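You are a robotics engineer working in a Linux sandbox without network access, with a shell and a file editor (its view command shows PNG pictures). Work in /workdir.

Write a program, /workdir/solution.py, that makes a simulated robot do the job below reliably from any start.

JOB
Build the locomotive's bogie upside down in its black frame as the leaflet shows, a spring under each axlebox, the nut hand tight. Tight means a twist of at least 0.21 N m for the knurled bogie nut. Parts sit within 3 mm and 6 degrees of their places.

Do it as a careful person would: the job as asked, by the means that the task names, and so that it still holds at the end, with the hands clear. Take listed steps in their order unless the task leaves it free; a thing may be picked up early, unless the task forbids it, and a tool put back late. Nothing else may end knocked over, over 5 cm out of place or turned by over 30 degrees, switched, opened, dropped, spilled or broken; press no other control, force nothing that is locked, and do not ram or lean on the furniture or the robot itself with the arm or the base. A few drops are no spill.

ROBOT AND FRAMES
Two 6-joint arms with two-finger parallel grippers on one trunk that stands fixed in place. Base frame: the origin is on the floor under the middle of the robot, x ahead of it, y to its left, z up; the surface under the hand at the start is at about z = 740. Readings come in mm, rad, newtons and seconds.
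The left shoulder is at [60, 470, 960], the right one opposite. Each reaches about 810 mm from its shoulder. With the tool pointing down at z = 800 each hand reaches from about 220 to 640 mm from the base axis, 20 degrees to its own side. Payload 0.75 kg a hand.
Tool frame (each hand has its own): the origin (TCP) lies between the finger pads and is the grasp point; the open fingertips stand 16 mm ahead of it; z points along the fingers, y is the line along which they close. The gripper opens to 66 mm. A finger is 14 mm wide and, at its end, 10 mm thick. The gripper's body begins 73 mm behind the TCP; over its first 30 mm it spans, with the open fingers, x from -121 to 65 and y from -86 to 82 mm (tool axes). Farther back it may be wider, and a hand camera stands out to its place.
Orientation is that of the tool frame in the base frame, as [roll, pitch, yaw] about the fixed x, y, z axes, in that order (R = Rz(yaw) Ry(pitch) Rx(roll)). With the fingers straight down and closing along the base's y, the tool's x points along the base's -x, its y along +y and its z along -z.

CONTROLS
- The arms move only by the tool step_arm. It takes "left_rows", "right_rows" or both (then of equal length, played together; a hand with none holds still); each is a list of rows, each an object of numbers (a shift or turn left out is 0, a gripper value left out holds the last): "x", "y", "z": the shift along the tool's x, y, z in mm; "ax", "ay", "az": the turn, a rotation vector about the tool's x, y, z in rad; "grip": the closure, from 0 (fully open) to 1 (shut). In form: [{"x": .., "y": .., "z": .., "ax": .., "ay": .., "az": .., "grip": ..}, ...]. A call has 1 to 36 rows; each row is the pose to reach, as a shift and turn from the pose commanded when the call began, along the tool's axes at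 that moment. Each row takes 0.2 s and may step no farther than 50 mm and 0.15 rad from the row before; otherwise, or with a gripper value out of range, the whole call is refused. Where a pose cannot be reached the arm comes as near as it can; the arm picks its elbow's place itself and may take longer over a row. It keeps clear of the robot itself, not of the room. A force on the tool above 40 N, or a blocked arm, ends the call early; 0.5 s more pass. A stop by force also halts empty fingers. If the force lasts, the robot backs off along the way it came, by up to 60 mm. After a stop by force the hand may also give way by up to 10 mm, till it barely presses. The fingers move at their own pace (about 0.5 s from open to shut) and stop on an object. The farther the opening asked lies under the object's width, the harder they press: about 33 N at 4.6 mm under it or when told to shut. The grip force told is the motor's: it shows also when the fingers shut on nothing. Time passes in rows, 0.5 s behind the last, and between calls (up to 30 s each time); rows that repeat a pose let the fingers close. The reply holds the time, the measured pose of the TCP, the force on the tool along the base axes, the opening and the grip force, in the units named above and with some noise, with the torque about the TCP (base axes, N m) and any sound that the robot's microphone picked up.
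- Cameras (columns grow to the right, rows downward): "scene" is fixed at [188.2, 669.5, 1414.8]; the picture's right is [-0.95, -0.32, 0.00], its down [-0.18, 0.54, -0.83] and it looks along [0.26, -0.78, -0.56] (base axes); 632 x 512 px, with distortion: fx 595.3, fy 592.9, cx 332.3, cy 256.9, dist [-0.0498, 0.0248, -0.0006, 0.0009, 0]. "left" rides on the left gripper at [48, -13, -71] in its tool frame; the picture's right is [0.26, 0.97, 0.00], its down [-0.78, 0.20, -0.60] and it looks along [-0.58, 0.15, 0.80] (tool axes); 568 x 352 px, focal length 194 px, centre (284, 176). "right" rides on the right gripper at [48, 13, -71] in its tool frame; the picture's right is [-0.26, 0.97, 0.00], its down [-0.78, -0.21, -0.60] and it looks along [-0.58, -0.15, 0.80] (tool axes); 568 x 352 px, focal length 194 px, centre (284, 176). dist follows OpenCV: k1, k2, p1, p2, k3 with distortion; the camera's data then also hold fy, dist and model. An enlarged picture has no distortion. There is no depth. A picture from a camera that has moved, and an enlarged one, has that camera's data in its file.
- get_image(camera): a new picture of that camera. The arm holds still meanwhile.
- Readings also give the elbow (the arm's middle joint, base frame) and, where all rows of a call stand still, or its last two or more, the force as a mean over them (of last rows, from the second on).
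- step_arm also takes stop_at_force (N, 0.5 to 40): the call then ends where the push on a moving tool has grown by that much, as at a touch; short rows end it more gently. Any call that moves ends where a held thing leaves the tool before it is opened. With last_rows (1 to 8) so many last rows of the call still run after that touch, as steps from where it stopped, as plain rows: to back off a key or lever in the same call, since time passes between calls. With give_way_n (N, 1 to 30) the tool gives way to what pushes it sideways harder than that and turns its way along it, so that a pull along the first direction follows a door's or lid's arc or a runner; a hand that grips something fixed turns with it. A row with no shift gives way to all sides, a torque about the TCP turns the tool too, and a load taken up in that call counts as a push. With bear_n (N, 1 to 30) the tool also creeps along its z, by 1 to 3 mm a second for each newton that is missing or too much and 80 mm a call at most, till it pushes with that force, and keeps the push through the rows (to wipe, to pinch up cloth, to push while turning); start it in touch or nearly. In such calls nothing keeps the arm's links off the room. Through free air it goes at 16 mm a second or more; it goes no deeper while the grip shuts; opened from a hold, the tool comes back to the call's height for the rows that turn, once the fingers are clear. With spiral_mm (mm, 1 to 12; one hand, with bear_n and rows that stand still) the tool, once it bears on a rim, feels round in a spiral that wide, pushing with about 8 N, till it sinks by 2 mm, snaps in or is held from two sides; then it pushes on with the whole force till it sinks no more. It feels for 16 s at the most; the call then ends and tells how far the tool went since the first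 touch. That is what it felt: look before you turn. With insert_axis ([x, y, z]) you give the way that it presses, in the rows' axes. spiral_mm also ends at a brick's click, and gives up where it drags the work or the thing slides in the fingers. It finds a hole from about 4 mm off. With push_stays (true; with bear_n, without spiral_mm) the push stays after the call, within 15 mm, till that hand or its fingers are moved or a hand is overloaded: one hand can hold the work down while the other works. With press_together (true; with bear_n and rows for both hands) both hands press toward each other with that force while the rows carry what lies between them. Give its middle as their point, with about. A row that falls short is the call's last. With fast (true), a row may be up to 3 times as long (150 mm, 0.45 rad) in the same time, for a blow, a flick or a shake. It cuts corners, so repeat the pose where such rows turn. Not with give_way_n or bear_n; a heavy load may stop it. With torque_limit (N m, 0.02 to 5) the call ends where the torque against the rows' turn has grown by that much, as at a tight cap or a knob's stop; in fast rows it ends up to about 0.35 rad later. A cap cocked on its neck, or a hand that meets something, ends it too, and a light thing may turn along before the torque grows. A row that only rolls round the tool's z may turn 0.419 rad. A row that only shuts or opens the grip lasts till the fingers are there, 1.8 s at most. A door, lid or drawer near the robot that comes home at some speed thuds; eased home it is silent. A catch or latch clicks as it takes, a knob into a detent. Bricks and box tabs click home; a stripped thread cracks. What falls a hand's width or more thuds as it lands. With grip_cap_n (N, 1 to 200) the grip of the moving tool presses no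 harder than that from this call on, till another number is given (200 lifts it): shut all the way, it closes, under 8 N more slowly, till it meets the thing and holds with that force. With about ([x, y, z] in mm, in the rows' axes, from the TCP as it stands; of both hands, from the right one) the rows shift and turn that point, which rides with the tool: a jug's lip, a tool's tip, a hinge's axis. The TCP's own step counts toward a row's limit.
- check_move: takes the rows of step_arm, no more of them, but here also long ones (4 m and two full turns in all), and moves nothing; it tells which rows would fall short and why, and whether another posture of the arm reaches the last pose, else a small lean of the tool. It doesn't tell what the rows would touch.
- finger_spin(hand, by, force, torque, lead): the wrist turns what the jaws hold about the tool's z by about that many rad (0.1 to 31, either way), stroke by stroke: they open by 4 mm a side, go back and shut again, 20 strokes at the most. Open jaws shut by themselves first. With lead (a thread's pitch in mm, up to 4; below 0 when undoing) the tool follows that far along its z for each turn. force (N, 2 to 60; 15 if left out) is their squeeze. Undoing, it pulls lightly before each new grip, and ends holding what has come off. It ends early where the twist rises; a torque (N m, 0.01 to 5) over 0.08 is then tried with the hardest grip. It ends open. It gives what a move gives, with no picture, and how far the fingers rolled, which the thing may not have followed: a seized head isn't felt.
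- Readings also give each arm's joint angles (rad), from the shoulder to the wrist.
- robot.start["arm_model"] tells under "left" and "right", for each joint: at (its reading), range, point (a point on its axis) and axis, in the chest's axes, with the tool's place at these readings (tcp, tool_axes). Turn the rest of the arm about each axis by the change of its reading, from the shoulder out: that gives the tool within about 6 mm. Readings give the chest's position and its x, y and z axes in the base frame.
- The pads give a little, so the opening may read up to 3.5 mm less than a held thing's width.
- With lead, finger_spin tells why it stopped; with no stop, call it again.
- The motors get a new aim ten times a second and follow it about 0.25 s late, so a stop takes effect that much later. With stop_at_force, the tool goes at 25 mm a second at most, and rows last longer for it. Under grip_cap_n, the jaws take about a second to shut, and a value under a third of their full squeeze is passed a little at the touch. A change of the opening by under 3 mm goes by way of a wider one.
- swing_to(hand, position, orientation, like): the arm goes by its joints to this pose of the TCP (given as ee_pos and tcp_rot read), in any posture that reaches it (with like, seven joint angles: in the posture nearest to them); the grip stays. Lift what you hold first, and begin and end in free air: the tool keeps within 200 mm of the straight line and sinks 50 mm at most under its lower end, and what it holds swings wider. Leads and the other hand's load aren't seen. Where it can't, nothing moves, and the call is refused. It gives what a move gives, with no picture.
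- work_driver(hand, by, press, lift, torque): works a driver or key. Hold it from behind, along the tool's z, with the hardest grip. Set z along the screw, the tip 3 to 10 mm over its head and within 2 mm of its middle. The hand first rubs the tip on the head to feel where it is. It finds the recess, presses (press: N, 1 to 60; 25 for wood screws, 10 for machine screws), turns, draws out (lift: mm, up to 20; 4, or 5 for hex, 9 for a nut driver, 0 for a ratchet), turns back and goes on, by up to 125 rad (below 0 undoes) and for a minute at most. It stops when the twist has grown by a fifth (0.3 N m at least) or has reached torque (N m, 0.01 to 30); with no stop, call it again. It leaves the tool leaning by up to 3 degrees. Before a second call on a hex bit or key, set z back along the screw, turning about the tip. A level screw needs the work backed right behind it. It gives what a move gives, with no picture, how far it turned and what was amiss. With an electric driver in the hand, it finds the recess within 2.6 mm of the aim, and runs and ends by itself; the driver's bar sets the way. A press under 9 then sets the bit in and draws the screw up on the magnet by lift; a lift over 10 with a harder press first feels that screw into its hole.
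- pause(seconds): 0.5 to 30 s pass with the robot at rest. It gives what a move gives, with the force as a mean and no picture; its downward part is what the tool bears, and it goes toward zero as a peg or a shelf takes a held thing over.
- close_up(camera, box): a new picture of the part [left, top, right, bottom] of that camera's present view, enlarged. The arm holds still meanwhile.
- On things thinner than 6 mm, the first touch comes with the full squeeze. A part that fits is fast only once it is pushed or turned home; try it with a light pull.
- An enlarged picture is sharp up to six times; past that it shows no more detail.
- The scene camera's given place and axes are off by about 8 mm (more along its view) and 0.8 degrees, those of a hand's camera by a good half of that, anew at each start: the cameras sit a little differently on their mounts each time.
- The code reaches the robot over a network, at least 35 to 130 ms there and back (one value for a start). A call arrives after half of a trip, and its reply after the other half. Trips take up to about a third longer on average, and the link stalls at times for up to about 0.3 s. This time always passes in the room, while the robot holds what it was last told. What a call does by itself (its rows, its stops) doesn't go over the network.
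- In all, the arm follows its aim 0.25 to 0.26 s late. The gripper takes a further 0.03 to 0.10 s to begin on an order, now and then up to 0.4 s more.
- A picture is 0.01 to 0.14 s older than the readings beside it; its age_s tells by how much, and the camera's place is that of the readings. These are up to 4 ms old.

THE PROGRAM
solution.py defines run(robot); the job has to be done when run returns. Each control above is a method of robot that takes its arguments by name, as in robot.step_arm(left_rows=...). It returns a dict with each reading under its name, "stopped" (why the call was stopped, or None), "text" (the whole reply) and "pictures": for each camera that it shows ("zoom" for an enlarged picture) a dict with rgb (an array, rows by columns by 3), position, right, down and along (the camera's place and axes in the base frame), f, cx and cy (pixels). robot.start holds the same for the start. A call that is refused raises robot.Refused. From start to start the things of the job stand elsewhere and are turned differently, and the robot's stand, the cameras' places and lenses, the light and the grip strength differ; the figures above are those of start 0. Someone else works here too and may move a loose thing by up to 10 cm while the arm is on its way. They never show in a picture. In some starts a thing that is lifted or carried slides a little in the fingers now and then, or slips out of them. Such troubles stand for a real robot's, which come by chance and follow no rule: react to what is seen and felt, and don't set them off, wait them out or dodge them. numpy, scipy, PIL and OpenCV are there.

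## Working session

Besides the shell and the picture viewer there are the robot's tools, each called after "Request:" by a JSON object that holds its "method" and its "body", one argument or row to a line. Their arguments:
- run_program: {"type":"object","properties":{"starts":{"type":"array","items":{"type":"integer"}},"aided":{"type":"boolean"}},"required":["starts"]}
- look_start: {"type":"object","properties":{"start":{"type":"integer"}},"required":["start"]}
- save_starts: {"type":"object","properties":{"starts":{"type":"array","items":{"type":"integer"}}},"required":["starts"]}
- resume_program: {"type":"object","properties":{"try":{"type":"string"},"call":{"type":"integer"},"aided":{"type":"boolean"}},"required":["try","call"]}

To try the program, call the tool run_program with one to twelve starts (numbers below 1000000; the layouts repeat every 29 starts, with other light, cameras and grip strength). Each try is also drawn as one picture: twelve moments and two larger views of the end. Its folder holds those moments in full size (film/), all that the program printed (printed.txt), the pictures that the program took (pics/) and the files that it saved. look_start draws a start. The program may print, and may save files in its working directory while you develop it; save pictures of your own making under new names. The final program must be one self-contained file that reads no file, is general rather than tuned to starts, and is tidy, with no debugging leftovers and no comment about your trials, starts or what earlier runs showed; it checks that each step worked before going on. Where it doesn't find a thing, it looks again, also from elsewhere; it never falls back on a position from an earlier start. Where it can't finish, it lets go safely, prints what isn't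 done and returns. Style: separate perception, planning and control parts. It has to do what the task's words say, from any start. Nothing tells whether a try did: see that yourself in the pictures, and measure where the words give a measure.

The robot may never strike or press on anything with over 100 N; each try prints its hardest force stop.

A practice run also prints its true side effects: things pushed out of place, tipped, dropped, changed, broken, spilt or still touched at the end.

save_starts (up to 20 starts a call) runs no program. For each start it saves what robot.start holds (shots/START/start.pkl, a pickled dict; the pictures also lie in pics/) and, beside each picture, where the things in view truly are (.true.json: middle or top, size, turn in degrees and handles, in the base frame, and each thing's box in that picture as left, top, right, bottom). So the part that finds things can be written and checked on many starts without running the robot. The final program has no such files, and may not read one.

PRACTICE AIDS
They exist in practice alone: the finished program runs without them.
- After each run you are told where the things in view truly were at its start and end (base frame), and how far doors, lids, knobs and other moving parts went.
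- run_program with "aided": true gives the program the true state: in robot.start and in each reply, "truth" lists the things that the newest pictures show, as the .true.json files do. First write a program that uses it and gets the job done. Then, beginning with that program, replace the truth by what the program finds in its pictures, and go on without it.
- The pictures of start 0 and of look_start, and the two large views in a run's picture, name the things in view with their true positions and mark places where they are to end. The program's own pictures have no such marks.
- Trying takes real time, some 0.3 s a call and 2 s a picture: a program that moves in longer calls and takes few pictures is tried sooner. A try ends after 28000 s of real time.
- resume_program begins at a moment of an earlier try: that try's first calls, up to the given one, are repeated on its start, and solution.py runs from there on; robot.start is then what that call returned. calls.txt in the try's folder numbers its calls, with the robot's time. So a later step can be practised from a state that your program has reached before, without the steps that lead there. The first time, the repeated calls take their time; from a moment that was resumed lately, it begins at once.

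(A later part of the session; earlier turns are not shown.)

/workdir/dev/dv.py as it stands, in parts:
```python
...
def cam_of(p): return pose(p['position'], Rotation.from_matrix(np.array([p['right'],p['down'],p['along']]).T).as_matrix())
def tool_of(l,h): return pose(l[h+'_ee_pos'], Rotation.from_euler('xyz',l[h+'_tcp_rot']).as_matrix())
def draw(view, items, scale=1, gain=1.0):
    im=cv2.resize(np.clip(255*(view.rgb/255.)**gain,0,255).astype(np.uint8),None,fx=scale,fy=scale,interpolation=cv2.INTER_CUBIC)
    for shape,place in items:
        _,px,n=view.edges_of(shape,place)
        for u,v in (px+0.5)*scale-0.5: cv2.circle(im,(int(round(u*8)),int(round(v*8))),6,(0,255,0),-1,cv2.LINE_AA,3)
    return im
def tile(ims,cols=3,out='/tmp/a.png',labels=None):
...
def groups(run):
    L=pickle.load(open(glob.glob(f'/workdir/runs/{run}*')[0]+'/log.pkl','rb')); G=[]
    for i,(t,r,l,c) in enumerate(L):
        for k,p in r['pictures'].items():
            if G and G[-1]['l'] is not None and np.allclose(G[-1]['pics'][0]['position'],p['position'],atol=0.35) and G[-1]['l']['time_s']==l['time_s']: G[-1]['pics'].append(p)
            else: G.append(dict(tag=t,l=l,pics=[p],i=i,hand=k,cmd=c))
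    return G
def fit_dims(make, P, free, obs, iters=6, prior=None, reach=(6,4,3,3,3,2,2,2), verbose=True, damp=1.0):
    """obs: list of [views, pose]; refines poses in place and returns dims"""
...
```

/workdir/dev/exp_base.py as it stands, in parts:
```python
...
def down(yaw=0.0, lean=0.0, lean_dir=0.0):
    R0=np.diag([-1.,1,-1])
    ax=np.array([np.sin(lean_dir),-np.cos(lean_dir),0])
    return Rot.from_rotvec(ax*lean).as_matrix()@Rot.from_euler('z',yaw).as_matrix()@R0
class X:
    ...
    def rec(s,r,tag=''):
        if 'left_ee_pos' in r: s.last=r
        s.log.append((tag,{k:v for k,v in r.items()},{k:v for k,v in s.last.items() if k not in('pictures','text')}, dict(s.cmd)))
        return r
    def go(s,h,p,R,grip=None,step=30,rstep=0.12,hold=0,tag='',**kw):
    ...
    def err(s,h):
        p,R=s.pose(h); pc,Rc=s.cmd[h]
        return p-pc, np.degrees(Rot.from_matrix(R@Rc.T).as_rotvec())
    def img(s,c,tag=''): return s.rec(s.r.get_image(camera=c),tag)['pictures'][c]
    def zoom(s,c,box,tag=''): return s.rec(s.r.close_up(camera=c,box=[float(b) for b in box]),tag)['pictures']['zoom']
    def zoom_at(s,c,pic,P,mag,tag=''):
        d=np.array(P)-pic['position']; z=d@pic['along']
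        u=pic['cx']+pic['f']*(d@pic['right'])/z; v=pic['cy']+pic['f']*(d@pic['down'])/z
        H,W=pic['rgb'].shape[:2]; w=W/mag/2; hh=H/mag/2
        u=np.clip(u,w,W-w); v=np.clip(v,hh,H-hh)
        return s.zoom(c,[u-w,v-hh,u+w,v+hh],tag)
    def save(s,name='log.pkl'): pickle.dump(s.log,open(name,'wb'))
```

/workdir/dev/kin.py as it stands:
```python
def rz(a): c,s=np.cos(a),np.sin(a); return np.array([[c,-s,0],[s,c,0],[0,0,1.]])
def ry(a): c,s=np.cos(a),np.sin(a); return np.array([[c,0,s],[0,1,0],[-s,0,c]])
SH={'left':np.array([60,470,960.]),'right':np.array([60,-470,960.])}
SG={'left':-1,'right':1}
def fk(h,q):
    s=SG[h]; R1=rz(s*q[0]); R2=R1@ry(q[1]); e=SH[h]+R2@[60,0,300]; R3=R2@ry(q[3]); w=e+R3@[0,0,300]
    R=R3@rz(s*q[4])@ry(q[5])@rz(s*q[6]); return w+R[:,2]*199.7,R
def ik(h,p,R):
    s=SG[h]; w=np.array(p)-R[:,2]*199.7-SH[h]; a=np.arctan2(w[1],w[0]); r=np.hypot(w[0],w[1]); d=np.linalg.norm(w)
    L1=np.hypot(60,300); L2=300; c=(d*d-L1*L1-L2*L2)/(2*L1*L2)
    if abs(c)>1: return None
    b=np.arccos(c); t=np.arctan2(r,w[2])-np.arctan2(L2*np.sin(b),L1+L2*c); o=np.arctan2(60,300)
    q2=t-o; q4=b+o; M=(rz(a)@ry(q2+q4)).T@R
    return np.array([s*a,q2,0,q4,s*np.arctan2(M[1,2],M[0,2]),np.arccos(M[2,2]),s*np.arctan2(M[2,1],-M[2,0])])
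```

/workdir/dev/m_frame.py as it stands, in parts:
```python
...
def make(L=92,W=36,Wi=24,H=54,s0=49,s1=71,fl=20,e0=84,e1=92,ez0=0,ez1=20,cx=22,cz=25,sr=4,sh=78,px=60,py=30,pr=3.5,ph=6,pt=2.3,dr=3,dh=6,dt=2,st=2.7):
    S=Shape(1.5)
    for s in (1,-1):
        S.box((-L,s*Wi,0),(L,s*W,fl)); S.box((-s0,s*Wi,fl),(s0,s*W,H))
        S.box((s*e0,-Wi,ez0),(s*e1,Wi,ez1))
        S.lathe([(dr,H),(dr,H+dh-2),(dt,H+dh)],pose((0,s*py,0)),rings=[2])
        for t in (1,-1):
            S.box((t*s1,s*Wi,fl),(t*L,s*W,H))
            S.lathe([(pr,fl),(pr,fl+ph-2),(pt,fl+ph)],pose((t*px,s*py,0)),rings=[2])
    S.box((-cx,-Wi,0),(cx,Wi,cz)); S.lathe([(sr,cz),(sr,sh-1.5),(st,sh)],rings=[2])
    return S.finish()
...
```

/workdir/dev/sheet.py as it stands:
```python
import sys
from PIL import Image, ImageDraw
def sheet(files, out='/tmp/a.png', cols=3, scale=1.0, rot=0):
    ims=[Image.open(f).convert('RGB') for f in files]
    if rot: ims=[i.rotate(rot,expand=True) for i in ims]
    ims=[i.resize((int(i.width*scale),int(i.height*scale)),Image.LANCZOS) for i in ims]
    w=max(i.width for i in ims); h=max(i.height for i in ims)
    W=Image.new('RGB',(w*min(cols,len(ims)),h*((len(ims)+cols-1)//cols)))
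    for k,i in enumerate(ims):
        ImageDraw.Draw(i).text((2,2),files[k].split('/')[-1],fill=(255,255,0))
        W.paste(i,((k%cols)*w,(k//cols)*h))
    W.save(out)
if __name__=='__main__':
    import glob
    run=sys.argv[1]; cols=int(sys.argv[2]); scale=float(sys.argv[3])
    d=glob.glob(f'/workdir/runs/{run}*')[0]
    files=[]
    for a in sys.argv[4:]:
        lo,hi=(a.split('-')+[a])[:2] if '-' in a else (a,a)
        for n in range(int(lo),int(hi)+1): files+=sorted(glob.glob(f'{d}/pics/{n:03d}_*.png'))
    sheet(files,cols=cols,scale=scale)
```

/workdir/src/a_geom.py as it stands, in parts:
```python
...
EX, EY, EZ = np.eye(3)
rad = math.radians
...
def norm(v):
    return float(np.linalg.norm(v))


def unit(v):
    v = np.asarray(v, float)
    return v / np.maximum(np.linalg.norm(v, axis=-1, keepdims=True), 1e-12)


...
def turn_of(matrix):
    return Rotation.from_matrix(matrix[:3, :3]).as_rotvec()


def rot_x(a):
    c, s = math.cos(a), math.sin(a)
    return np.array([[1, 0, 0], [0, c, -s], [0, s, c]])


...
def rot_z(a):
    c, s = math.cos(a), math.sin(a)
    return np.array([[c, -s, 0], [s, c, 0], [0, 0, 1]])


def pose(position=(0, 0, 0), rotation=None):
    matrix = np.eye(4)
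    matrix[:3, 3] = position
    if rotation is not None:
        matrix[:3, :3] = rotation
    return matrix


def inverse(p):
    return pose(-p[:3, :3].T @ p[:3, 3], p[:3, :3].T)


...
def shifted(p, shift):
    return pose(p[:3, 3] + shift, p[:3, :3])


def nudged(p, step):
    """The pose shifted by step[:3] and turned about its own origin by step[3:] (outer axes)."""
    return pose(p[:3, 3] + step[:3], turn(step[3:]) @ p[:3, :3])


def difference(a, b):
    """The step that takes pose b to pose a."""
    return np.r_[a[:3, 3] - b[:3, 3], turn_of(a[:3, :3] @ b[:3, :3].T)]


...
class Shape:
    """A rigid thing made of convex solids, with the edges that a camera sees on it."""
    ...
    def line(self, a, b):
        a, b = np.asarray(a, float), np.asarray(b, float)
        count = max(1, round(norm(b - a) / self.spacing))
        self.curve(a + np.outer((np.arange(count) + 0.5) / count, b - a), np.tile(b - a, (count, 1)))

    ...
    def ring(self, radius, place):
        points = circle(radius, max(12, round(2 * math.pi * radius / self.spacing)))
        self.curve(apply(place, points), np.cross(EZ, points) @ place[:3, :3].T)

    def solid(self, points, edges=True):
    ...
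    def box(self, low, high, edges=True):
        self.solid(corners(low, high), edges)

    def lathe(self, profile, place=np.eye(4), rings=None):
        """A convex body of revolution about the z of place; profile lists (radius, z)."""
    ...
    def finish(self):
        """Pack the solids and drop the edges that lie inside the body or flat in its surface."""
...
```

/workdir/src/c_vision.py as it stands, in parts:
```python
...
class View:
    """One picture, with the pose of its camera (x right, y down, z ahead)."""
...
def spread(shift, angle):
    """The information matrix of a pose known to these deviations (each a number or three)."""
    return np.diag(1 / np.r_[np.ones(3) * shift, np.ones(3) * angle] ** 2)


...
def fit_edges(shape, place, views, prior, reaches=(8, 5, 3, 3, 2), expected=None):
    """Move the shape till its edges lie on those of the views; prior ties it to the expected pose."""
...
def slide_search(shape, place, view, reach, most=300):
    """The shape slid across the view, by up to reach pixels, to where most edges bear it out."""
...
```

```bash
cd /workdir; sed -i 's/^def make(L=92.*/def make(L=91.6,W=35.85,Wi=24.05,H=51.7,s0=48.4,s1=71.6,fl=13.7,e0=84.2,e1=91.6,ez0=0.4,ez1=16.7,cx=21.9,cz=21.4,sr=4,sh=78,px=60,py=30,pr=3.7,ph=7.3,pt=2.3,dr=2.6,dh=7.3,dt=1.5,st=2.6,z0=0.4):/; s/S.box((-L,s\*Wi,0)/S.box((-L,s*Wi,z0)/; s/S.box((-cx,-Wi,0)/S.box((-cx,-Wi,z0)/' dev/m_frame.py
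cat > /tmp/t.py <<'EOF'
__name__='x'
exec(open('/workdir/dev/m_frame.py').read())
S=make(); out={}
for run,T0 in (('006_start0',pose((499,-334,740),rot_z(rad(-14)))),('006_start1',pose((538,-312,740),rot_z(rad(-115))))):
    G=groups(run); res=[]; last=None; t=time.time()
    for g in G:
        vs=[View(p,cam_of(p)) for p in g['pics']]
        if g['tag'] in('big','small'):
            best=max((slide_search(S,shifted(pose(T0[:3,3],rot_z(a)@T0[:3,:3]),EZ*dz),vs[0],40) for a in np.radians([-6,-3,0,3,6]) for dz in (-10,0,10)),key=lambda f:f.score)
            f=fit_edges(S,best.pose,vs[:1],spread(20,0.1),(6,5,4,3,3,3)); P=f.pose
        else: P=last
        f=fit_edges(S,P,vs[-1:],spread(20,0.1),(8,6,5,4,3,3,2,2)); last=f.pose
        res.append(dict(tag=g['tag'],q=g['l']['right_joint angles'],tool=tool_of(g['l'],'right'),cam=vs[-1].camera,obj=f.pose,score=f.score,info=f.information,force=g['l']['right_force'],torque=g['l']['right_torque'],cmd=g['cmd']['right']))
    out[run]=(T0,res); print(run,time.time()-t,np.array([r['score'] for r in res]))
pickle.dump(out,open('/tmp/cal.pkl','wb'))
EOF
python3 /tmp/t.py; cat > /tmp/t2.py <<'EOF'
for f in ('src/a_geom.py','dev/dv.py','dev/kin.py'): exec(open('/workdir/'+f).read())
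out=pickle.load(open('/tmp/cal.pkl','rb'))
T0,res=out['006_start0']
base=None
for r in res:
    if r['tag']=='big': continue
    true_tool=T0@inverse(r['obj'])@r['tool']
    q=ik('right',r['tool'][:3,3],r['tool'][:3,:3]); qt=ik('right',true_tool[:3,3],true_tool[:3,:3]); qc=ik('right',*r['cmd'])
    if base is None: base=(q,qt)
    J=[0,1,3,4,5,6]; F=lambda a:np.array2string(1000*a[J],formatter={'float':lambda v:'%5.1f'%v})
    print(r['tag'],'cmd-q',F(qc-q),'dq',F(q-base[0]),'true-read',F(qt-base[1]-(q-base[0])))
EOF
python3 /tmp/t2.py
```

```text
006_start0 27.445702075958252 [0.79 0.78 0.81 0.83 0.73 0.79 0.8  0.78 0.82 0.8  0.8  0.83 0.7  0.72 0.82 0.8  0.74 0.8  0.85 0.83 0.86 0.83 0.83 0.8  0.8  0.81 0.8  0.77 0.8  0.8  0.8  0.8  0.8  0.78 0.79 0.79 0.79 0.79 0.79
 0.79 0.79 0.79 0.79 0.79 0.79 0.79 0.79 0.79 0.8  0.79 0.8  0.79 0.79 0.79 0.8  0.79 0.79 0.78 0.78 0.79 0.79 0.8  0.79 0.8  0.79 0.8  0.8  0.79 0.79 0.79 0.79 0.79 0.79 0.79 0.79 0.79]
006_start1 24.430222988128662 [0.76 0.82 0.74 0.67 0.75 0.82 0.7  0.74 0.75 0.76 0.83 0.76 0.66 0.74 0.73 0.78 0.72 0.69 0.76 0.63 0.63 0.77 0.68 0.8  0.71 0.77 0.74 0.75 0.76 0.77 0.76 0.76 0.76 0.76 0.76 0.75 0.77 0.76 0.76
 0.77 0.76 0.75 0.75 0.76 0.75 0.76 0.75 0.76 0.76 0.77 0.78 0.76 0.75 0.76 0.76 0.75 0.77 0.76 0.75 0.76 0.75 0.75 0.76 0.76 0.77 0.77 0.78 0.76 0.76 0.76 0.76 0.76 0.77 0.77 0.76 0.75]
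small cmd-q [ -0.6  -8.1   1.9   2.0  -5.4   2.4] dq [  0.0   0.0   0.0   0.0   0.0   0.0] true-read [  0.0   0.0   0.0   0.0   0.0   0.0]
j0 cmd-q [  2.8  -7.2  -1.7   1.6  -1.3  -1.1] dq [  4.6  -0.9   3.6   0.4  -4.1   3.4] true-read [  0.4   1.8  -3.3   0.0   3.5   0.6]
j0 cmd-q [  2.5  -8.0  -0.4   0.5  -3.5   0.1] dq [ 12.9  -0.1   2.3   1.5  -1.9   2.3] true-read [ -0.4   0.8  -1.8   1.4   2.2  -0.2]
j0 cmd-q [ -1.9  -8.1  -1.4   0.5  -2.5   1.6] dq [  9.3   0.0   3.3   1.5  -2.9   0.7] true-read [  0.1   1.3  -2.6   0.0   3.7   1.0]
j0 cmd-q [ -2.4  -9.5   0.6   2.7  -5.4   1.3] dq [  1.8   1.4   1.3  -0.7   0.1   1.1] true-read [  0.4   2.2  -3.8  -0.2   4.2   1.5]
j0 cmd-q [ -1.6  -9.1  -4.6   0.2  -2.8   3.1] dq [ -7.0   1.0   6.4   1.9  -2.6  -0.7] true-read [ -0.4   1.9  -3.3   0.6   2.6  -0.4]
j0 cmd-q [ -0.9  -9.5  -4.5   0.2  -2.4   2.8] dq [-15.7   1.4   6.4   1.9  -3.0  -0.5] true-read [  0.0   2.1  -3.2   0.8   4.0   0.3]
j0 cmd-q [  3.2  -9.7  -4.6   1.2  -0.4  -1.4] dq [-11.9   1.6   6.4   0.8  -4.9   3.8] true-read [  0.3   2.3  -3.1  -0.6   3.1   1.0]
j0 cmd-q [  2.6 -10.2  -4.7   1.2   0.3  -1.1] dq [ -3.2   2.1   6.6   0.8  -5.7   3.5] true-read [  0.1   2.1  -4.2   0.2   4.8   0.5]
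j1 cmd-q [  3.0   0.5 -10.2   0.8   4.7  -0.4] dq [ -3.7  11.4  12.0   1.2 -10.0   2.8] true-read [  0.7   0.9  -2.0  -0.6   2.6   1.3]
j1 cmd-q [  2.3  -6.0  -9.4   0.9  -0.2  -2.6] dq [ -3.0  37.9  11.2   1.1  -5.2   4.9] true-read [  0.0   3.0  -6.4   0.4   5.9   0.5]
j1 cmd-q [  2.1 -25.8  -9.7   0.9  -0.0  -2.8] dq [ -2.7  37.7  11.6   1.2  -5.4   5.2] true-read [ -0.1   3.3  -6.3   0.5   6.6   0.4]
j1 cmd-q [  1.8 -31.0 -12.1   1.2   1.4  -1.5] dq [ -2.4  22.9  14.0   0.8  -6.8   3.9] true-read [  0.1   3.4  -6.1   0.5   6.4   1.1]
j1 cmd-q [  2.6 -30.0 -10.7   0.8   1.5  -0.9] dq [ -3.2   1.9  12.6   1.2  -6.9   3.3] true-read [  0.3  -0.2  -0.2  -0.5   1.4   0.9]
j1 cmd-q [  2.3 -30.5 -10.6   0.8   5.4  -1.3] dq [ -2.9 -17.6  12.5   1.2 -10.8   3.7] true-read [ -0.3   1.4  -2.1   0.6   3.1  -0.0]
j1 cmd-q [  2.4  -9.5 -10.6   0.8   4.3  -1.2] dq [ -3.0 -18.6  12.4   1.2  -9.7   3.5] true-read [ -0.0   1.4  -2.1  -0.1   2.8   0.3]
j1 cmd-q [  2.2   0.9 -12.8   0.5   5.7  -1.2] dq [ -2.8  -9.0  14.7   1.5 -11.1   3.6] true-read [  0.9   0.7  -1.1  -1.0   1.6   1.6]
j3 cmd-q [  2.7  -4.8 -12.1  -0.2   6.6  -0.3] dq [ -3.3  -3.3  34.0   2.2 -12.0   2.7] true-read [  1.6  -1.7   2.1  -2.0  -1.3   2.9]
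j3 cmd-q [  1.5  -3.7  -6.5   1.4   4.9  -1.9] dq [ -2.1  -4.4  48.3   0.6 -10.3   4.3] true-read [  1.6  -0.8   1.3  -1.8  -0.7   2.9]
j3 cmd-q [  1.7  -6.0 -15.0   2.0   2.5  -2.0] dq [ -2.3  -2.1  36.9   0.0  -7.9   4.4] true-read [  1.7  -0.8   1.1  -2.1  -0.3   2.9]
j3 cmd-q [  2.3  -6.0 -15.1   0.8   2.0  -1.2] dq [ -3.0  -2.1  17.0   1.2  -7.4   3.5] true-read [  0.1   1.9  -3.9   0.3   4.2   0.4]
j3 cmd-q [  1.7  -6.4 -13.2   1.5  -1.1  -2.1] dq [ -2.4  -1.7  -4.9   0.5  -4.3   4.5] true-read [ -0.5   2.9  -4.8   0.8   5.5  -0.1]
j3 cmd-q [  1.6  -6.6 -14.7   1.1  -0.5  -2.0] dq [ -2.2  -1.5 -23.4   1.0  -4.9   4.4] true-read [ -1.0   1.9  -3.4   1.5   4.7  -0.9]
j3 cmd-q [  1.9  -6.3  -4.2   0.6  -1.7  -1.6] dq [ -2.5  -1.8 -13.9   1.4  -3.7   4.0] true-read [ -0.5   2.8  -4.4   0.6   5.6   0.4]
j3 cmd-q [  2.0  -6.7  -2.3   0.7  -0.8  -1.5] dq [ -2.6  -1.4   4.2   1.3  -4.6   3.9] true-read [  1.1  -0.2   0.8  -0.9  -0.6   1.6]
j4 cmd-q [  1.4  -8.9  -1.3   5.2  -1.5   1.9] dq [ -2.0   0.8   3.1  16.8  -3.9   0.5] true-read [  0.1  -0.1  -1.6   0.7   3.7   0.4]
j4 cmd-q [  1.4  -9.7  -3.8   3.8  -1.2   1.1] dq [ -2.1   1.6   5.7  38.2  -4.1   1.2] true-read [  0.3   0.4  -2.0  -0.4   3.1   0.4]
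j4 cmd-q [  1.4  -9.0  -9.1   0.1   4.7   2.0] dq [ -2.0   0.9  11.0  21.9 -10.0   0.4] true-read [ -0.0   1.3  -3.2   0.1   4.3   0.4]
j4 cmd-q [  2.0  -8.6  -9.7  -4.5   4.5   2.5] dq [ -2.6   0.5  11.6   6.6  -9.9  -0.2] true-read [  0.8   0.7  -1.3  -0.6   1.7   1.4]
j4 cmd-q [  0.6  -9.4  -8.1  -7.5   2.4   1.5] dq [ -1.3   1.3  10.0 -10.5  -7.8   0.9] true-read [  0.9   1.9  -2.9  -0.4   2.9   1.6]
j4 cmd-q [  1.4  -9.3  -9.8  -0.5   4.4  -0.7] dq [ -2.1   1.2  11.6 -37.5  -9.8   3.1] true-read [  0.2   2.7  -3.7   0.0   3.2   0.8]
j4 cmd-q [  1.4  -9.3  -9.8   2.8   4.2  -0.9] dq [ -2.1   1.2  11.7 -20.8  -9.6   3.3] true-read [  0.5   3.1  -4.4  -0.9   4.4   1.4]
j4 cmd-q [ -0.1  -9.8  -9.8   6.1   4.6  -2.7] dq [ -0.5   1.7  11.7  -4.0 -10.0   5.1] true-read [  0.3   1.7  -2.3  -0.1   2.2   0.5]
j5 cmd-q [  0.4 -11.0  -7.9  -0.6   4.1  -0.4] dq [ -1.0   2.9   9.8   2.6  10.5   2.7] true-read [  0.9   2.4  -4.5  -0.5   4.6   1.7]
j5 cmd-q [  0.2 -10.6  -9.5  -0.7   7.8  -1.2] dq [ -0.8   2.4  11.4   2.7  26.8   3.5] true-read [  2.0  -0.8   0.1  -1.6   0.2   3.4]
j5 cmd-q [ -0.2 -10.2 -10.7  -0.1   6.9  -2.2] dq [ -0.4   2.1  12.5   2.1   7.7   4.6] true-read [  0.7   1.1  -2.4  -0.8   2.7   1.5]
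j5 cmd-q [  0.1  -9.4 -11.7  -0.3   0.2  -0.9] dq [ -0.8   1.3  13.6   2.3  -5.6   3.3] true-read [  0.3   1.4  -2.2  -0.1   3.0   1.1]
j5 cmd-q [  1.0  -9.5 -11.4  -1.5  -0.6  -0.7] dq [ -1.6   1.4  13.3   3.5 -24.8   3.0] true-read [  0.1   0.8  -1.7  -0.6   2.7   0.7]
j5 cmd-q [  0.4 -10.5  -9.6  -1.0   2.8  -0.3] dq [ -1.0   2.4  11.5   3.0 -48.2   2.7] true-read [ -0.1   2.5  -4.2   0.4   5.7   0.7]
j5 cmd-q [  0.0 -11.1  -9.8  -0.3   9.3  -1.1] dq [ -0.7   3.0  11.6   2.3 -34.7   3.4] true-read [  0.4   2.1  -3.6  -0.2   4.2   1.3]
j5 cmd-q [  0.2 -10.7  -9.5  -1.0   2.1  -0.6] dq [ -0.8   2.6  11.4   3.1  -7.5   3.0] true-read [  0.1   2.0  -4.1  -0.0   4.8   0.8]
j6 cmd-q [  0.3 -10.7  -9.5  -1.4   2.1   3.7] dq [ -0.9   2.6  11.4   3.4  -7.5  18.7] true-read [  0.4   1.2  -2.2  -0.3   2.1   1.1]
j6 cmd-q [  0.4 -10.4 -10.1  -1.8   2.3   0.9] dq [ -1.0   2.3  11.9   3.8  -7.7  41.4] true-read [  0.7  -0.1   0.1   0.1   1.3   1.1]
j6 cmd-q [  0.1 -10.6 -10.0  -1.6   2.5  -7.4] dq [ -0.7   2.5  11.9   3.6  -7.9  29.8] true-read [  0.4  -0.3   0.6  -1.1   0.4   1.0]
j6 cmd-q [ -0.1 -10.6 -10.0  -1.1   2.5  -4.8] dq [ -0.5   2.5  11.8   3.1  -7.9   7.2] true-read [  0.4   2.5  -4.3  -0.3   4.7   1.1]
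j6 cmd-q [ -0.2 -10.8  -9.3  -0.7   2.0  -2.1] dq [ -0.4   2.7  11.2   2.7  -7.4 -15.5] true-read [  0.9   0.5  -1.2  -0.6   2.1   1.7]
j6 cmd-q [ -0.3 -10.8  -9.3  -0.3   2.0  -3.4] dq [ -0.3   2.7  11.2   2.3  -7.4 -34.2] true-read [  0.3   2.2  -3.8   0.5   4.3   0.4]
j6 cmd-q [ -0.2 -10.8  -9.3  -0.6   2.0   2.8] dq [ -0.4   2.7  11.2   2.6  -7.4 -20.4] true-read [  0.2   1.9  -3.3  -0.0   3.9   0.6]
j6 cmd-q [ -0.1 -10.9  -9.5  -0.9   2.3   5.1] dq [ -0.5   2.8  11.3   3.0  -7.7  -2.7] true-read [  0.1   1.5  -2.6  -0.0   3.0   0.8]
```

```bash
cd /workdir; cat > /tmp/t2.py <<'EOF'
for f in ('src/a_geom.py','dev/dv.py','dev/kin.py'): exec(open('/workdir/'+f).read())
out=pickle.load(open('/tmp/cal.pkl','rb'))
st=pickle.load(open('/workdir/shots/0/start.pkl','rb')); m=st['arm_model']['right']; P=np.array(m['point'])
print(np.linalg.norm(P[3]-P[1]),np.linalg.norm(P[5]-P[3]),np.linalg.norm(np.array(m['tcp'])-P[5]))
J=[0,1,3,4,5,6]
def levers(q):
    R1=rz(q[0]); R2=R1@ry(q[1]); e=R2@[60,0,300]; R3=R2@ry(q[3]); w=e+R3@[0,0,300]; R4=R3@rz(q[4]); R=R4@ry(q[5])@rz(q[6])
    axes=[EZ,R1[:,1],R1[:,1],R3[:,2],R4[:,1],R[:,2]]; pts=[0*EZ,0*EZ,e,w,w,w]
    masses=[(e*0.7,0.9,1),(e+(w-e)*0.55,0.75,2),(w+R@[-12,0,70],0.9,5)]
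    return np.array([sum(mm*np.cross(c-p,-EZ)@a for c,mm,k in masses if k>=j)*9.81e-3 for j,(a,p) in enumerate(zip(axes,pts))])
for run,(T0,res) in out.items():
    res=[r for r in res if r['tag']=='big']
    mounts=[inverse(r['tool'])@r['cam'] for r in res]; M=mounts[0]
    print(run,'mount',np.mean([m[:3,3] for m in mounts],0),np.std([m[:3,3] for m in mounts],0), np.degrees(np.std([turn_of(m@inverse(M)) for m in mounts],0)))
    M=nudged(M,np.mean([difference(m,M) for m in mounts],0))
    for name,use in (('offsets',(1,0,0)),('off+flex',(1,1,0)),('off+flex+base',(1,1,1))):
        def resid(x,raw=False):
            o=[]
            for r in res:
                tool=r['cam']@inverse(M); q=ik('right',tool[:3,3],tool[:3,:3]); qq=q.copy(); qq[J]+=x[:6]+use[1]*x[6:12]*levers(q)
                cam=nudged(pose(*fk('right',qq))@nudged(M,x[12:18]),np.zeros(6))
                obj=cam@inverse(r['cam'])@r['obj']; 
                if use[2]: obj=nudged(np.eye(4),x[21:27])@obj
                d=difference(obj,nudged(T0,np.r_[x[18:20],0,0,0,x[20]]))
                o.append(d*[1,1,1,57.3,57.3,57.3])
            o=np.array(o)
            if raw: return o
            return np.r_[(o/[0.3,0.3,0.3,0.15,0.15,0.15]).ravel(),x[:6]/0.05,x[6:12]/0.05,x[12:15]/5,x[15:18]/0.01,x[18:20]/0.3,x[20]/0.005,x[21:24]/5,x[24:27]/0.02]
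        s=least_squares(resid,np.zeros(27),x_scale='jac'); x=s.x; o=resid(x,True)
        print(' ',name,'rms',o.std(0),'max',abs(o).max(0)); print('    off deg',np.degrees(x[:6]),'flex mrad/Nm',1000*x[6:12],'mount',x[12:15],np.degrees(x[15:18]),'base',x[21:24],np.degrees(x[24:27]))
    print(np.array([levers(ik('right',r['tool'][:3,3],r['tool'][:3,:3])) for r in res]).mean(0))
EOF
python3 /tmp/t2.py
```

```text
305.82357659278006 300.052212123157 199.72648797793445
006_start0 mount [ 48.17  12.49 -71.84] [0.58 0.48 0.29] [0.09 0.07 0.12]
  offsets rms [0.29 0.4  0.36 0.23 0.15 0.11] max [0.8  1.01 1.26 0.91 0.41 0.27]
    off deg [-1.01  0.1  -0.02  2.68 -0.03  0.98] flex mrad/Nm [-0.  0.  0. -0.  0.  0.] mount [-0.19  0.79 -2.18] [-0.16 -0.5   0.03] base [0. 0. 0.] [0. 0. 0.]
  off+flex rms [0.28 0.38 0.35 0.23 0.16 0.09] max [0.7  0.98 1.27 0.9  0.41 0.25]
    off deg [-1.03 -0.06  0.02  2.71 -0.01  0.95] flex mrad/Nm [  0.     0.11   0.11   6.59  -2.29 -22.88] mount [-0.28  0.72 -1.71] [-0.15 -0.5   0.03] base [0. 0. 0.] [0. 0. 0.]
  off+flex+base rms [0.18 0.37 0.31 0.23 0.14 0.07] max [0.48 1.12 1.02 0.78 0.36 0.2 ]
    off deg [-0.92 -0.07 -0.43  2.58  0.1   0.96] flex mrad/Nm [ -0.     0.14   1.62   0.16  -6.4  -25.95] mount [-0.43  0.88 -3.24] [-0.12 -0.43  0.03] base [-0.53  4.41 -0.18] [ 0.27  0.04 -0.14]
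[ 0.    7.42  3.64 -0.06 -0.05  0.01]
006_start1 mount [ 48.43  12.5  -71.98] [0.68 0.49 0.3 ] [0.07 0.08 0.07]
  offsets rms [0.5  0.52 0.67 0.25 0.29 0.1 ] max [1.53 1.15 2.02 0.8  0.89 0.24]
    off deg [ 1.96  0.26  0.02 -4.01 -2.71 -1.64] flex mrad/Nm [-0.  0.  0.  0.  0. -0.] mount [-2.36 -3.11 -2.37] [-0.39  0.22 -0.04] base [0. 0. 0.] [0. 0. 0.]
  off+flex rms [0.7  0.66 0.52 0.19 0.33 0.11] max [1.68 1.38 1.86 0.56 0.98 0.25]
    off deg [ 1.9  -1.79  1.26 -3.86 -2.88 -1.57] flex mrad/Nm [ 0.    2.14 -0.5  27.43  1.74  7.58] mount [-3.12 -3.52  0.47] [-0.46  0.3  -0.03] base [0. 0. 0.] [0. 0. 0.]
  off+flex+base rms [0.3  0.27 0.48 0.19 0.27 0.09] max [0.71 0.77 1.7  0.64 1.03 0.21]
    off deg [ 2.78  0.11 -0.34 -4.06 -2.63 -1.69] flex mrad/Nm [ -0.     0.08  -0.35   8.4    8.64 -14.45] mount [-3.27 -3.72  0.1 ] [-0.47  0.32 -0.04] base [-4.83  5.31  3.21] [ 0.14  0.31 -1.41]
[ 0.    8.02  3.71 -0.07 -0.03  0.01]
```

```bash
cd /workdir
cat > /tmp/e.py <<'EOF'
def run(robot):
    x=X(robot); h='left'
    sc=robot.start['pictures']['scene']
    def sync(h,p,R):
        r=robot.swing_to(hand=h,position=[float(v) for v in p],orientation=[float(v) for v in Rot.from_matrix(R).as_euler('xyz')]); x.cmd[h]=(np.array(p,float),R); x.rec(r,'swing'); return r
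    P=np.array([400,200,1000.])
    d=P-sc['position']; b=np.arctan2(d[1],d[0]); el=np.arctan2(-d[2],np.hypot(d[0],d[1]))
    for yaw,g in ((b,0.5),(b+np.pi/2,0.5),(b+np.pi/2,1.0)):
        R=Rot.from_rotvec(np.array([np.sin(b),-np.cos(b),0])*-el*1.0).as_matrix()@down(yaw)
        try: sync(h,P,R)
        except robot.Refused as e: print(e); continue
        x.go(h,P,R,grip=g,hold=4)
        x.zoom_at('scene',sc,P-R[:,2]*25,4.5,'side'); x.zoom_at('scene',sc,P-R[:,2]*70,1.6,'side')
    h='right'
    p=np.array([380,-420,800.]); R=down(0.3)
    sync(h,p+[0,0,100],R); x.go(h,p,R,hold=2)
    for g in (0,0.35,0.7,0.85,1.0):
        r=x.go(h,p,R,grip=g,hold=5)
        x.zoom(h,[194,80,384,198],'tip'); x.img(h,'tip')
    f=lambda r:(r['stopped'],r[h+'_ee_pos'],r[h+'_force'],x.err(h)[0],r['time_s'])
    r=x.go(h,p-[0,0,60],R,step=3,stop_at_force=6); print(*f(r)); print(r['text'][-300:] if 'stop' in r['text'][-300:] else [k for k in r if not k.startswith(('left','right_'))])
    x.zoom_at('scene',sc,p-[0,0,50],6,'touch')
    c=x.pose(h); x.cmd[h]=c
    for dz in (0,-2,-4,-6,-8,-10,-14,-18,-10,0,10,20):
        r=x.go(h,c[0]+[0,0,dz],c[1],hold=2); print(dz,*f(r))
    x.save()
EOF
cat dev/exp_base.py dev/kin.py /tmp/e.py > solution.py
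```

```text
(no output)
```

Request:
{"method": "run_program", "body": {
  "starts": [0],
  "aided": true
}}

```text
start 0: the program ran to its end; ended at 32 s after 34 calls; force stops 1, the hardest at 48 N; side effects: none; picture: runs/007_start0/film.png
truly, at the start (base frame, mm): bogie frame middle [499.0, -334.0, 779.0], turned -14.0 degrees; bogie spring middle [357.0, 21.0, 757.0], turned 173.0 degrees; bronze axlebox middle [377.0, 73.0, 761.0], turned -30.0 degrees; bogie spring middle [283.0, 34.0, 746.0], turned -90.0 degrees; bronze axlebox middle [509.0, -159.0, 751.0], turned 3.0 degrees; bogie spring middle [385.0, 112.0, 757.0], turned -91.0 degrees; bronze axlebox middle [587.0, 23.0, 751.0], turned -115.0 degrees; bogie spring middle [283.0, 67.0, 746.0], turned -90.0 degrees; bronze axlebox middle [413.0, 204.0, 761.0], turned 25.0 degrees; wheel set middle [515.0, 220.0, 783.0], turned 138.0 degrees; wheel set middle [495.0, 64.0, 791.0], turned -90.0 degrees; keep plate middle [475.0, -50.0, 764.0], turned 0.0 degrees; thick washer middle [337.0, -45.0, 760.0], turned -90.0 degrees; knurled bogie nut middle [322.0, -259.0, 749.0], turned 37.0 degrees; bogie parts board middle [437.0, 44.0, 766.0], turned -90.0 degrees; whistle disc middle [459.0, 343.0, 758.0], turned -90.0 degrees
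truly, at the end (base frame, mm): bogie frame middle [515.0, -255.0, 779.0], turned -10.0 degrees; bogie spring middle [357.0, 21.0, 757.0], turned 173.0 degrees; bronze axlebox middle [377.0, 73.0, 761.0], turned -30.0 degrees; bogie spring middle [283.0, 34.0, 746.0], turned -90.0 degrees; bronze axlebox middle [509.0, -159.0, 751.0], turned 3.0 degrees; bogie spring middle [385.0, 112.0, 757.0], turned -91.0 degrees; bronze axlebox middle [587.0, 23.0, 751.0], turned -115.0 degrees; bogie spring middle [283.0, 67.0, 746.0], turned -90.0 degrees; bronze axlebox middle [413.0, 204.0, 761.0], turned 25.0 degrees; wheel set middle [515.0, 220.0, 783.0], turned 138.0 degrees; wheel set middle [495.0, 64.0, 791.0], turned -90.0 degrees; keep plate middle [475.0, -50.0, 764.0], turned 0.0 degrees; thick washer middle [337.0, -45.0, 760.0], turned -90.0 degrees; knurled bogie nut middle [322.0, -259.0, 749.0], turned 37.0 degrees; green t-shirt middle [457.0, -609.0, 773.0]; bogie parts board middle [437.0, 44.0, 766.0], turned -90.0 degrees
it found no way there; nothing moved
it found no way there; nothing moved
it found no way there; nothing moved
stopped in row 17 (right hand): the force on the tool changed by as much as was asked; the commanded pose now lies on the row's line, as far along as the tool got [379.0, -420.9, 756.3] [2.9, 0.4, -0.9] [-1.  -0.9 16.3] 17.8
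's z of: [3.142, -2.793]
chest position: [-0.0, 0.1, 960.1]
chest axes: [[1.0, 0.0, 0.0001], [0.0, 1.0, -0.0001], [-0.0001, 0.0001, 1.0]]
stopped in row 17 (right hand): the force on the tool changed by as much as was asked; the commanded pose now lies on the row's line, as far along as the tool got
0 None [378.9, -420.9, 756.4] [6.4, 1.0, -1.5] [-0.1  0.   0.1] 19.1
-2 None [378.9, -420.9, 756.3] [4.6, 1.0, 3.8] [-0.1  0.   2. ] 20.3
-4 None [379.0, -420.9, 756.3] [1.9, 0.6, 7.0] [0. 0. 4.] 21.5
-6 None [379.0, -420.9, 756.1] [0.0, -0.2, 13.9] [0.  0.  5.8] 22.8
-8 None [379.1, -421.0, 756.0] [-2.6, -0.7, 20.7] [ 0.1 -0.1  7.7] 24.0
-10 None [379.2, -421.1, 755.9] [-6.2, -1.5, 27.8] [ 0.2 -0.2  9.6] 25.2
-14 stopped in row 3 (right hand): the force on the tool passed its limit at 48 N (the readings are from after the stop); the commanded pose is now the measured one [378.4, -417.4, 756.2] [-0.9, 2.4, 1.9] [-0.6  3.5 13.9] 26.2
-18 None [378.7, -417.6, 755.9] [-5.1, 1.6, 17.6] [-0.3  3.3 17.6] 27.4
-10 None [376.7, -420.8, 756.3] [1.3, 0.5, -7.8] [-2.3  0.1 10. ] 28.5
0 None [376.0, -421.0, 764.4] [4.9, 1.1, -7.5] [-3.  -0.1  8.1] 29.7
10 None [376.5, -420.9, 775.0] [5.4, 0.4, -8.1] [-2.5  0.   8.7] 30.9
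20 None [375.0, -421.1, 783.9] [1.0, -0.2, -7.7] [-4.  -0.2  7.6] 32.1
```

```bash
cd /workdir; ls runs/007_start0/film runs/007_start0/pics | grep png | tr '\n' ' '; python3 -c "
import glob,sys
sys.path.insert(0,'dev')
from sheet import sheet
f=sorted(glob.glob('runs/007_start0/film/*.png')); p=sorted(glob.glob('runs/007_start0/pics/*zoom.png')); q=sorted(glob.glob('runs/007_start0/pics/*right.png'))
sheet([f[1],f[2],f[4],q[1],p[0],p[2],p[3],p[4],p[5]],cols=3,scale=0.9)"
```

```text
00_0s.png 01_5s.png 02_5s.png 03_12s.png 04_12s.png 05_18s.png 06_18s.png 07_24s.png 08_24s.png 09_30s.png 10_30s.png 11_32s.png 000_left.png 000_right.png 000_scene.png 008_zoom.png 009_right.png 011_zoom.png 012_right.png 014_zoom.png 015_right.png 018_zoom.png 019_right.png 021_zoom.png 022_right.png 025_zoom.png 
```

View /tmp/a.png

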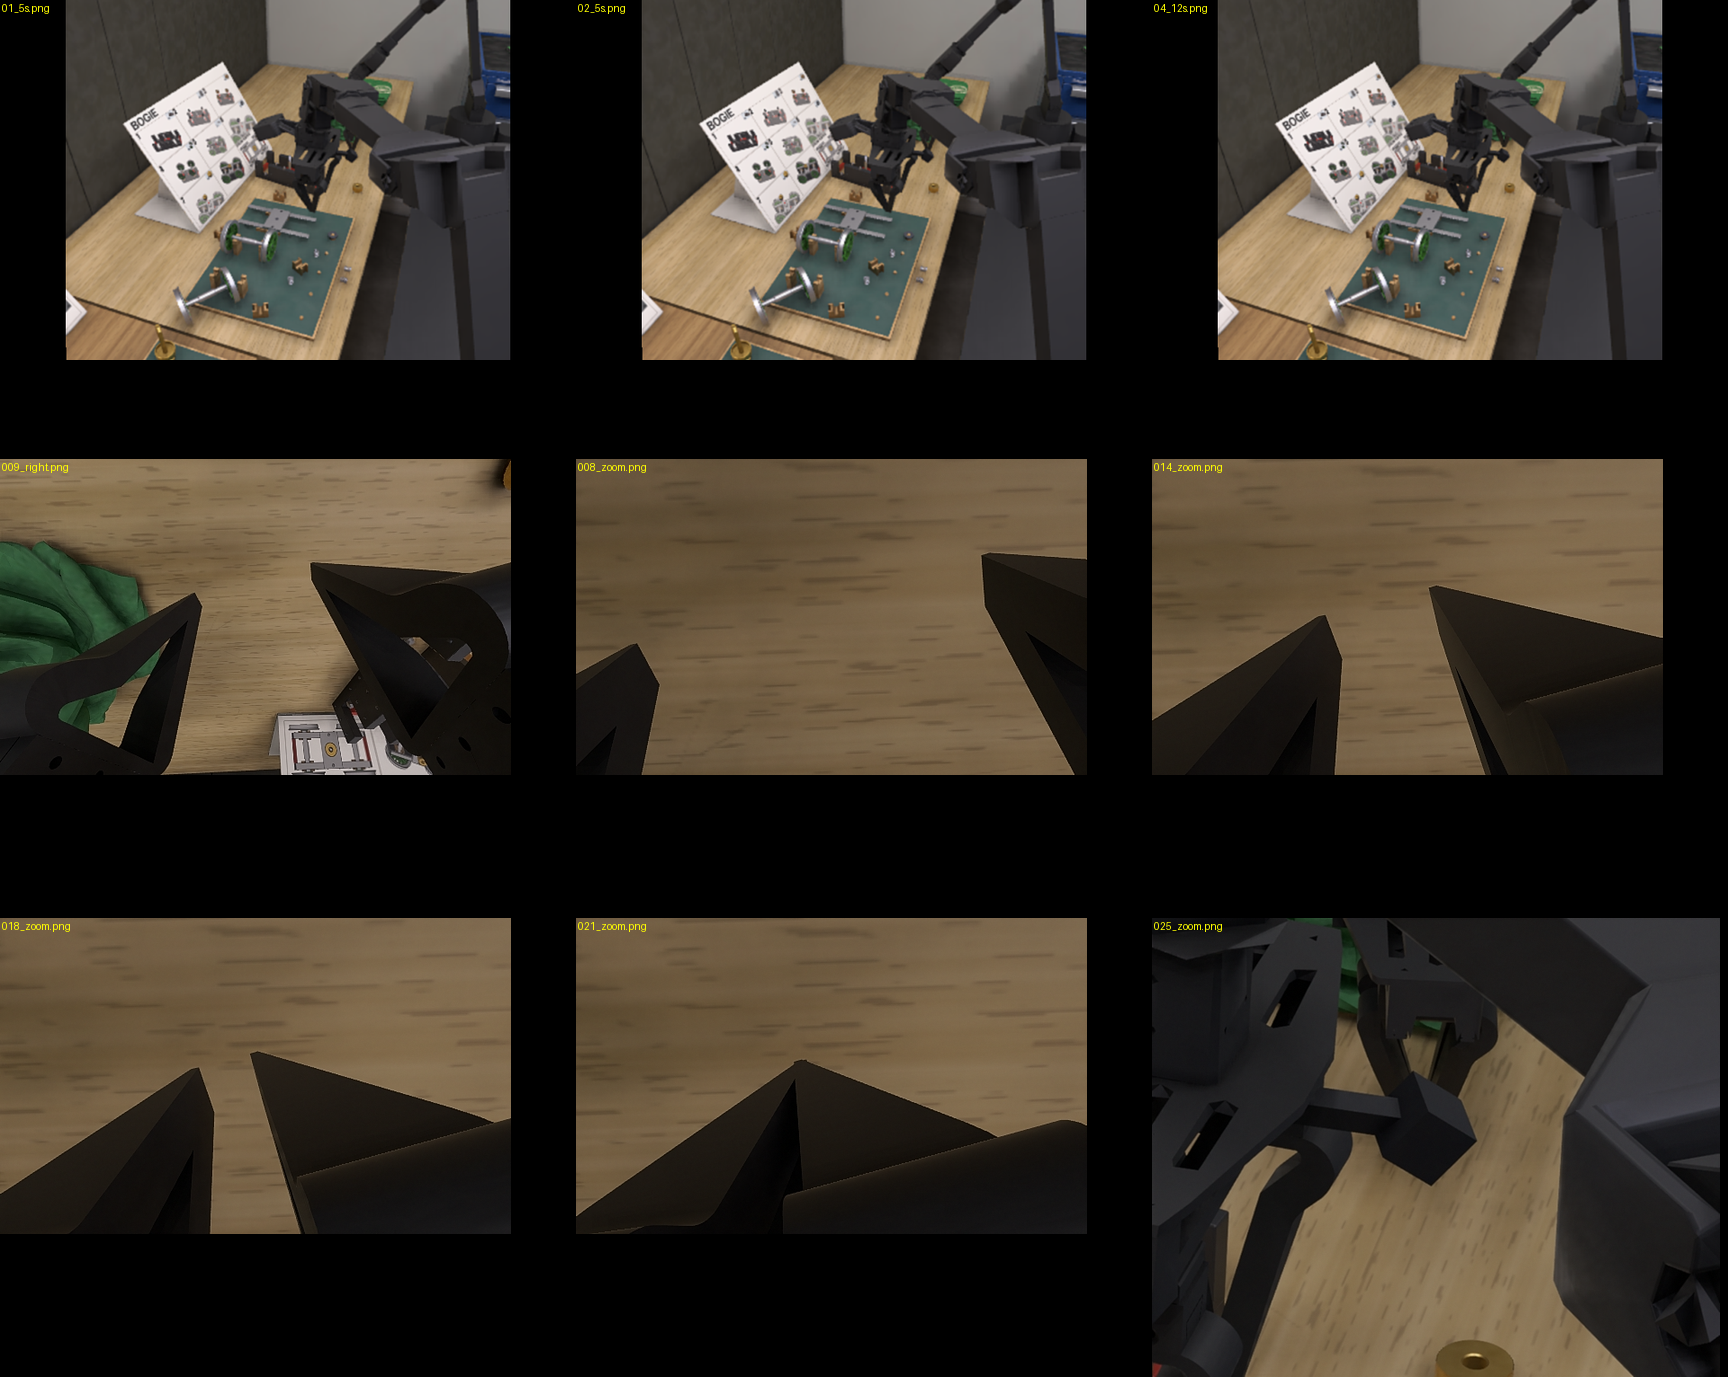

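```bash
cd /workdir
cat > dev/m_parts.py <<'EOF'
for f in ('src/a_geom.py','src/c_vision.py','dev/dv.py'): exec(open('/workdir/'+f).read())
import inspect
def defaults(m): return {k:v.default for k,v in inspect.signature(m).parameters.items()}
def axlebox(L=15,W=9.5,Wi=6.5,H=22,B=11,Hb=21.5,r=5.5,zc=16,tz=5,tx=2,ty=1.5,ch=1.0):
    S=Shape(0.7)
    arc=[(r*math.cos(a),zc-r*math.sin(a)) for a in np.linspace(0,math.pi/2,6)]
    for s in (1,-1):
        for (x0,z0),(x1,z1) in zip(arc,arc[1:]):
            S.solid([(s*x,y,z) for y in (-W,W) for x,z in ((x0,z0),(x1,z1),(x0,0.01),(x1,0.01))],edges=False)
            for y in (-W,W): S.line((s*x0,y,z0),(s*x1,y,z1))
        S.solid([(s*x,y,z) for y in (-Wi,Wi) for x,z in ((r,0),(B-tx,0),(B,tz),(B,Hb),(r+ch,Hb),(r,Hb-ch*2))])
        for t in (1,-1):
            S.solid([(s*x,t*y,z) for x in (r,L) for y,z in ((W,0),(Wi+ty,0),(Wi,tz),(Wi,H),(W,H))])
        S.line((-r,s*W,0),(r,s*W,0))
    return S.finish()
AX=pose(rotation=rot_x(-math.pi/2))
def wheels(R=39,Rt=36,Ro=35.5,Ri=30,yi=43,yf=45,yo=53,rj=5,rc=6.5,yc=15):
    S=Shape(2.0)
    S.lathe([(rj,-yi),(rj,-yc-2)],AX,rings=[]);S.lathe([(rj,yc+2),(rj,yi)],AX,rings=[]); S.lathe([(rc,-yc),(rc,yc)],AX,rings=[])
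    for s in (1,-1):
        P=pose(rotation=rot_x(-s*math.pi/2))
        S.lathe([(R,yi),(R,yf)],P); S.lathe([(Rt,yf),(Ro,yo)],P,rings=[1]); S.ring(Ri,P@pose(EZ*yi)); S.ring(Ri,P@pose(EZ*yo))
    return S.finish()
def keep(L=88,W=36,Wi=24,Wo=36,X=18,H=8,Hb=5,r=4.7,rd=3.2,py=30):
    S=Shape(1.5)
    S.box((-X,-W,0),(X,W,H)); S.ring(r,pose(EZ*H))
    for s in (1,-1):
        S.ring(rd,pose((0,s*py,H)))
        for t in (1,-1): S.box((t*X,s*Wi,0),(t*L,s*Wo,Hb))
    return S.finish()
def washer(R=11.5,H=4,r=4.7):
    S=Shape(0.7); S.lathe([(R,0),(R,H)]); S.ring(r,pose(EZ*H)); S.ring(r,pose()); return S.finish()
def nut(R=14,H=18,h=5,rc=10,r=4.7):
    S=Shape(0.8); S.lathe([(R,h),(R,H)]); S.lathe([(rc,0),(rc,h)],rings=[0]); S.ring(r,pose(EZ*H)); S.ring(r,pose()); return S.finish()
def place(S,g,T0,k=0,reach=60,prior=spread(10,0.06)):
    vs=[View(p,cam_of(p),blur=0.9) for p in g['pics']]; v=vs[k]
    best=max((slide_search(S,pose(T0[:3,3]+unit(T0[:3,3]-v.eye)*dz,rot_z(a)@T0[:3,:3]),v,reach) for a in np.radians([-6,-3,0,3,6]) for dz in (-10,-5,0,5,10)),key=lambda f:f.score)
    f=fit_edges(S,best.pose,[v],prior,(8,6,5,4,3,3,3))
    return [vs[k:],f.pose]
EOF
cat > /tmp/t.py <<'EOF'
exec(open('/workdir/dev/m_parts.py').read())
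G4=groups('004'); G5=groups('005')
print([(i,g['tag'],len(g['pics'])) for i,g in enumerate(G4)],[(i,g['tag'],len(g['pics'])) for i,g in enumerate(G5)])
ims=[]
def do(make,free,obs,**kw):
    P=fit_dims(make,defaults(make),free.split(),obs,iters=8,reach=(8,8,6,4,3,3,2,2),**kw); S=make(**P)
    for o in obs: ims.append(draw(o[0][-1],[(S,o[1])],gain=0.8))
do(axlebox,'W Wi H B Hb r zc tz tx ty ch',[place(axlebox(),g,pose((509,-159,740),rot_z(rad(3))),1,150) for g in G4 if g['tag']=='ab'])
do(keep,'Wi Wo X H Hb r rd py W',[place(keep(),g,pose((475,-50,760)),1,60) for g in G5 if g['tag']=='k'])
do(washer,'H r',[place(washer(),g,pose((337,-45,758)),1,150) for g in G5 if g['tag']=='wa'])
do(nut,'h rc r H',[place(nut(),g,pose((322,-259,740)),1,150) for g in [G4[5],G5[-1]]])
W=[g for g in G5 if g['tag']=='w']
do(wheels,'Rt Ro Ri yi yf yo rj rc yc',[place(wheels(),g,pose((495,64,791),rot_z(rad(-90))),1,80) for g in W[1:]])
tile(ims,cols=3)
EOF
python3 /tmp/t.py
```

```text
[(0, 'top', 5), (1, 'top2', 5), (2, 'side', 5), (3, 'end', 2), (4, 'nut', 2), (5, 'nut', 2), (6, 'ab', 2), (7, 'ab', 2), (8, 'ab', 2), (9, 'grip', 1), (10, 'grip', 1), (11, 'grip', 1), (12, 'grip', 1)] [(0, 'sl', 2), (1, 'ss', 2), (2, 'ss', 2), (3, 'w', 2), (4, 'w', 2), (5, 'w', 2), (6, 'k', 3), (7, 'k', 3), (8, 'wa', 2), (9, 'wa', 2), (10, 'nut', 2)]
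scores [0.69 0.74 0.61]
W=9.16(0.02), Wi=6.63(0.02), H=21.86(0.10), B=10.87(0.03), Hb=22.02(0.11), r=5.35(0.02), zc=15.88(0.12), tz=3.89(0.31), tx=2.23(0.16), ty=0.18(0.15), ch=1.29(0.03)
scores [0.6  0.77]
Wi=23.57(0.09), Wo=35.00(0.14), X=19.16(0.18), H=7.79(0.06), Hb=3.73(0.06), r=4.38(0.16), rd=1.11(0.12), py=29.65(0.19), W=35.20(0.14)
scores [0.73 0.72]
H=3.46(0.04), r=4.47(0.03)
scores [0.92 0.77]
h=6.09(0.21), rc=8.69(0.24), r=5.12(0.04), H=18.10(0.21)
scores [0.61 0.62]
Rt=38.20(0.38), Ro=36.62(0.18), Ri=30.31(0.12), yi=42.80(0.11), yf=44.30(0.14), yo=54.16(0.15), rj=4.57(0.07), rc=5.90(0.08), yc=15.00(1.00)
```

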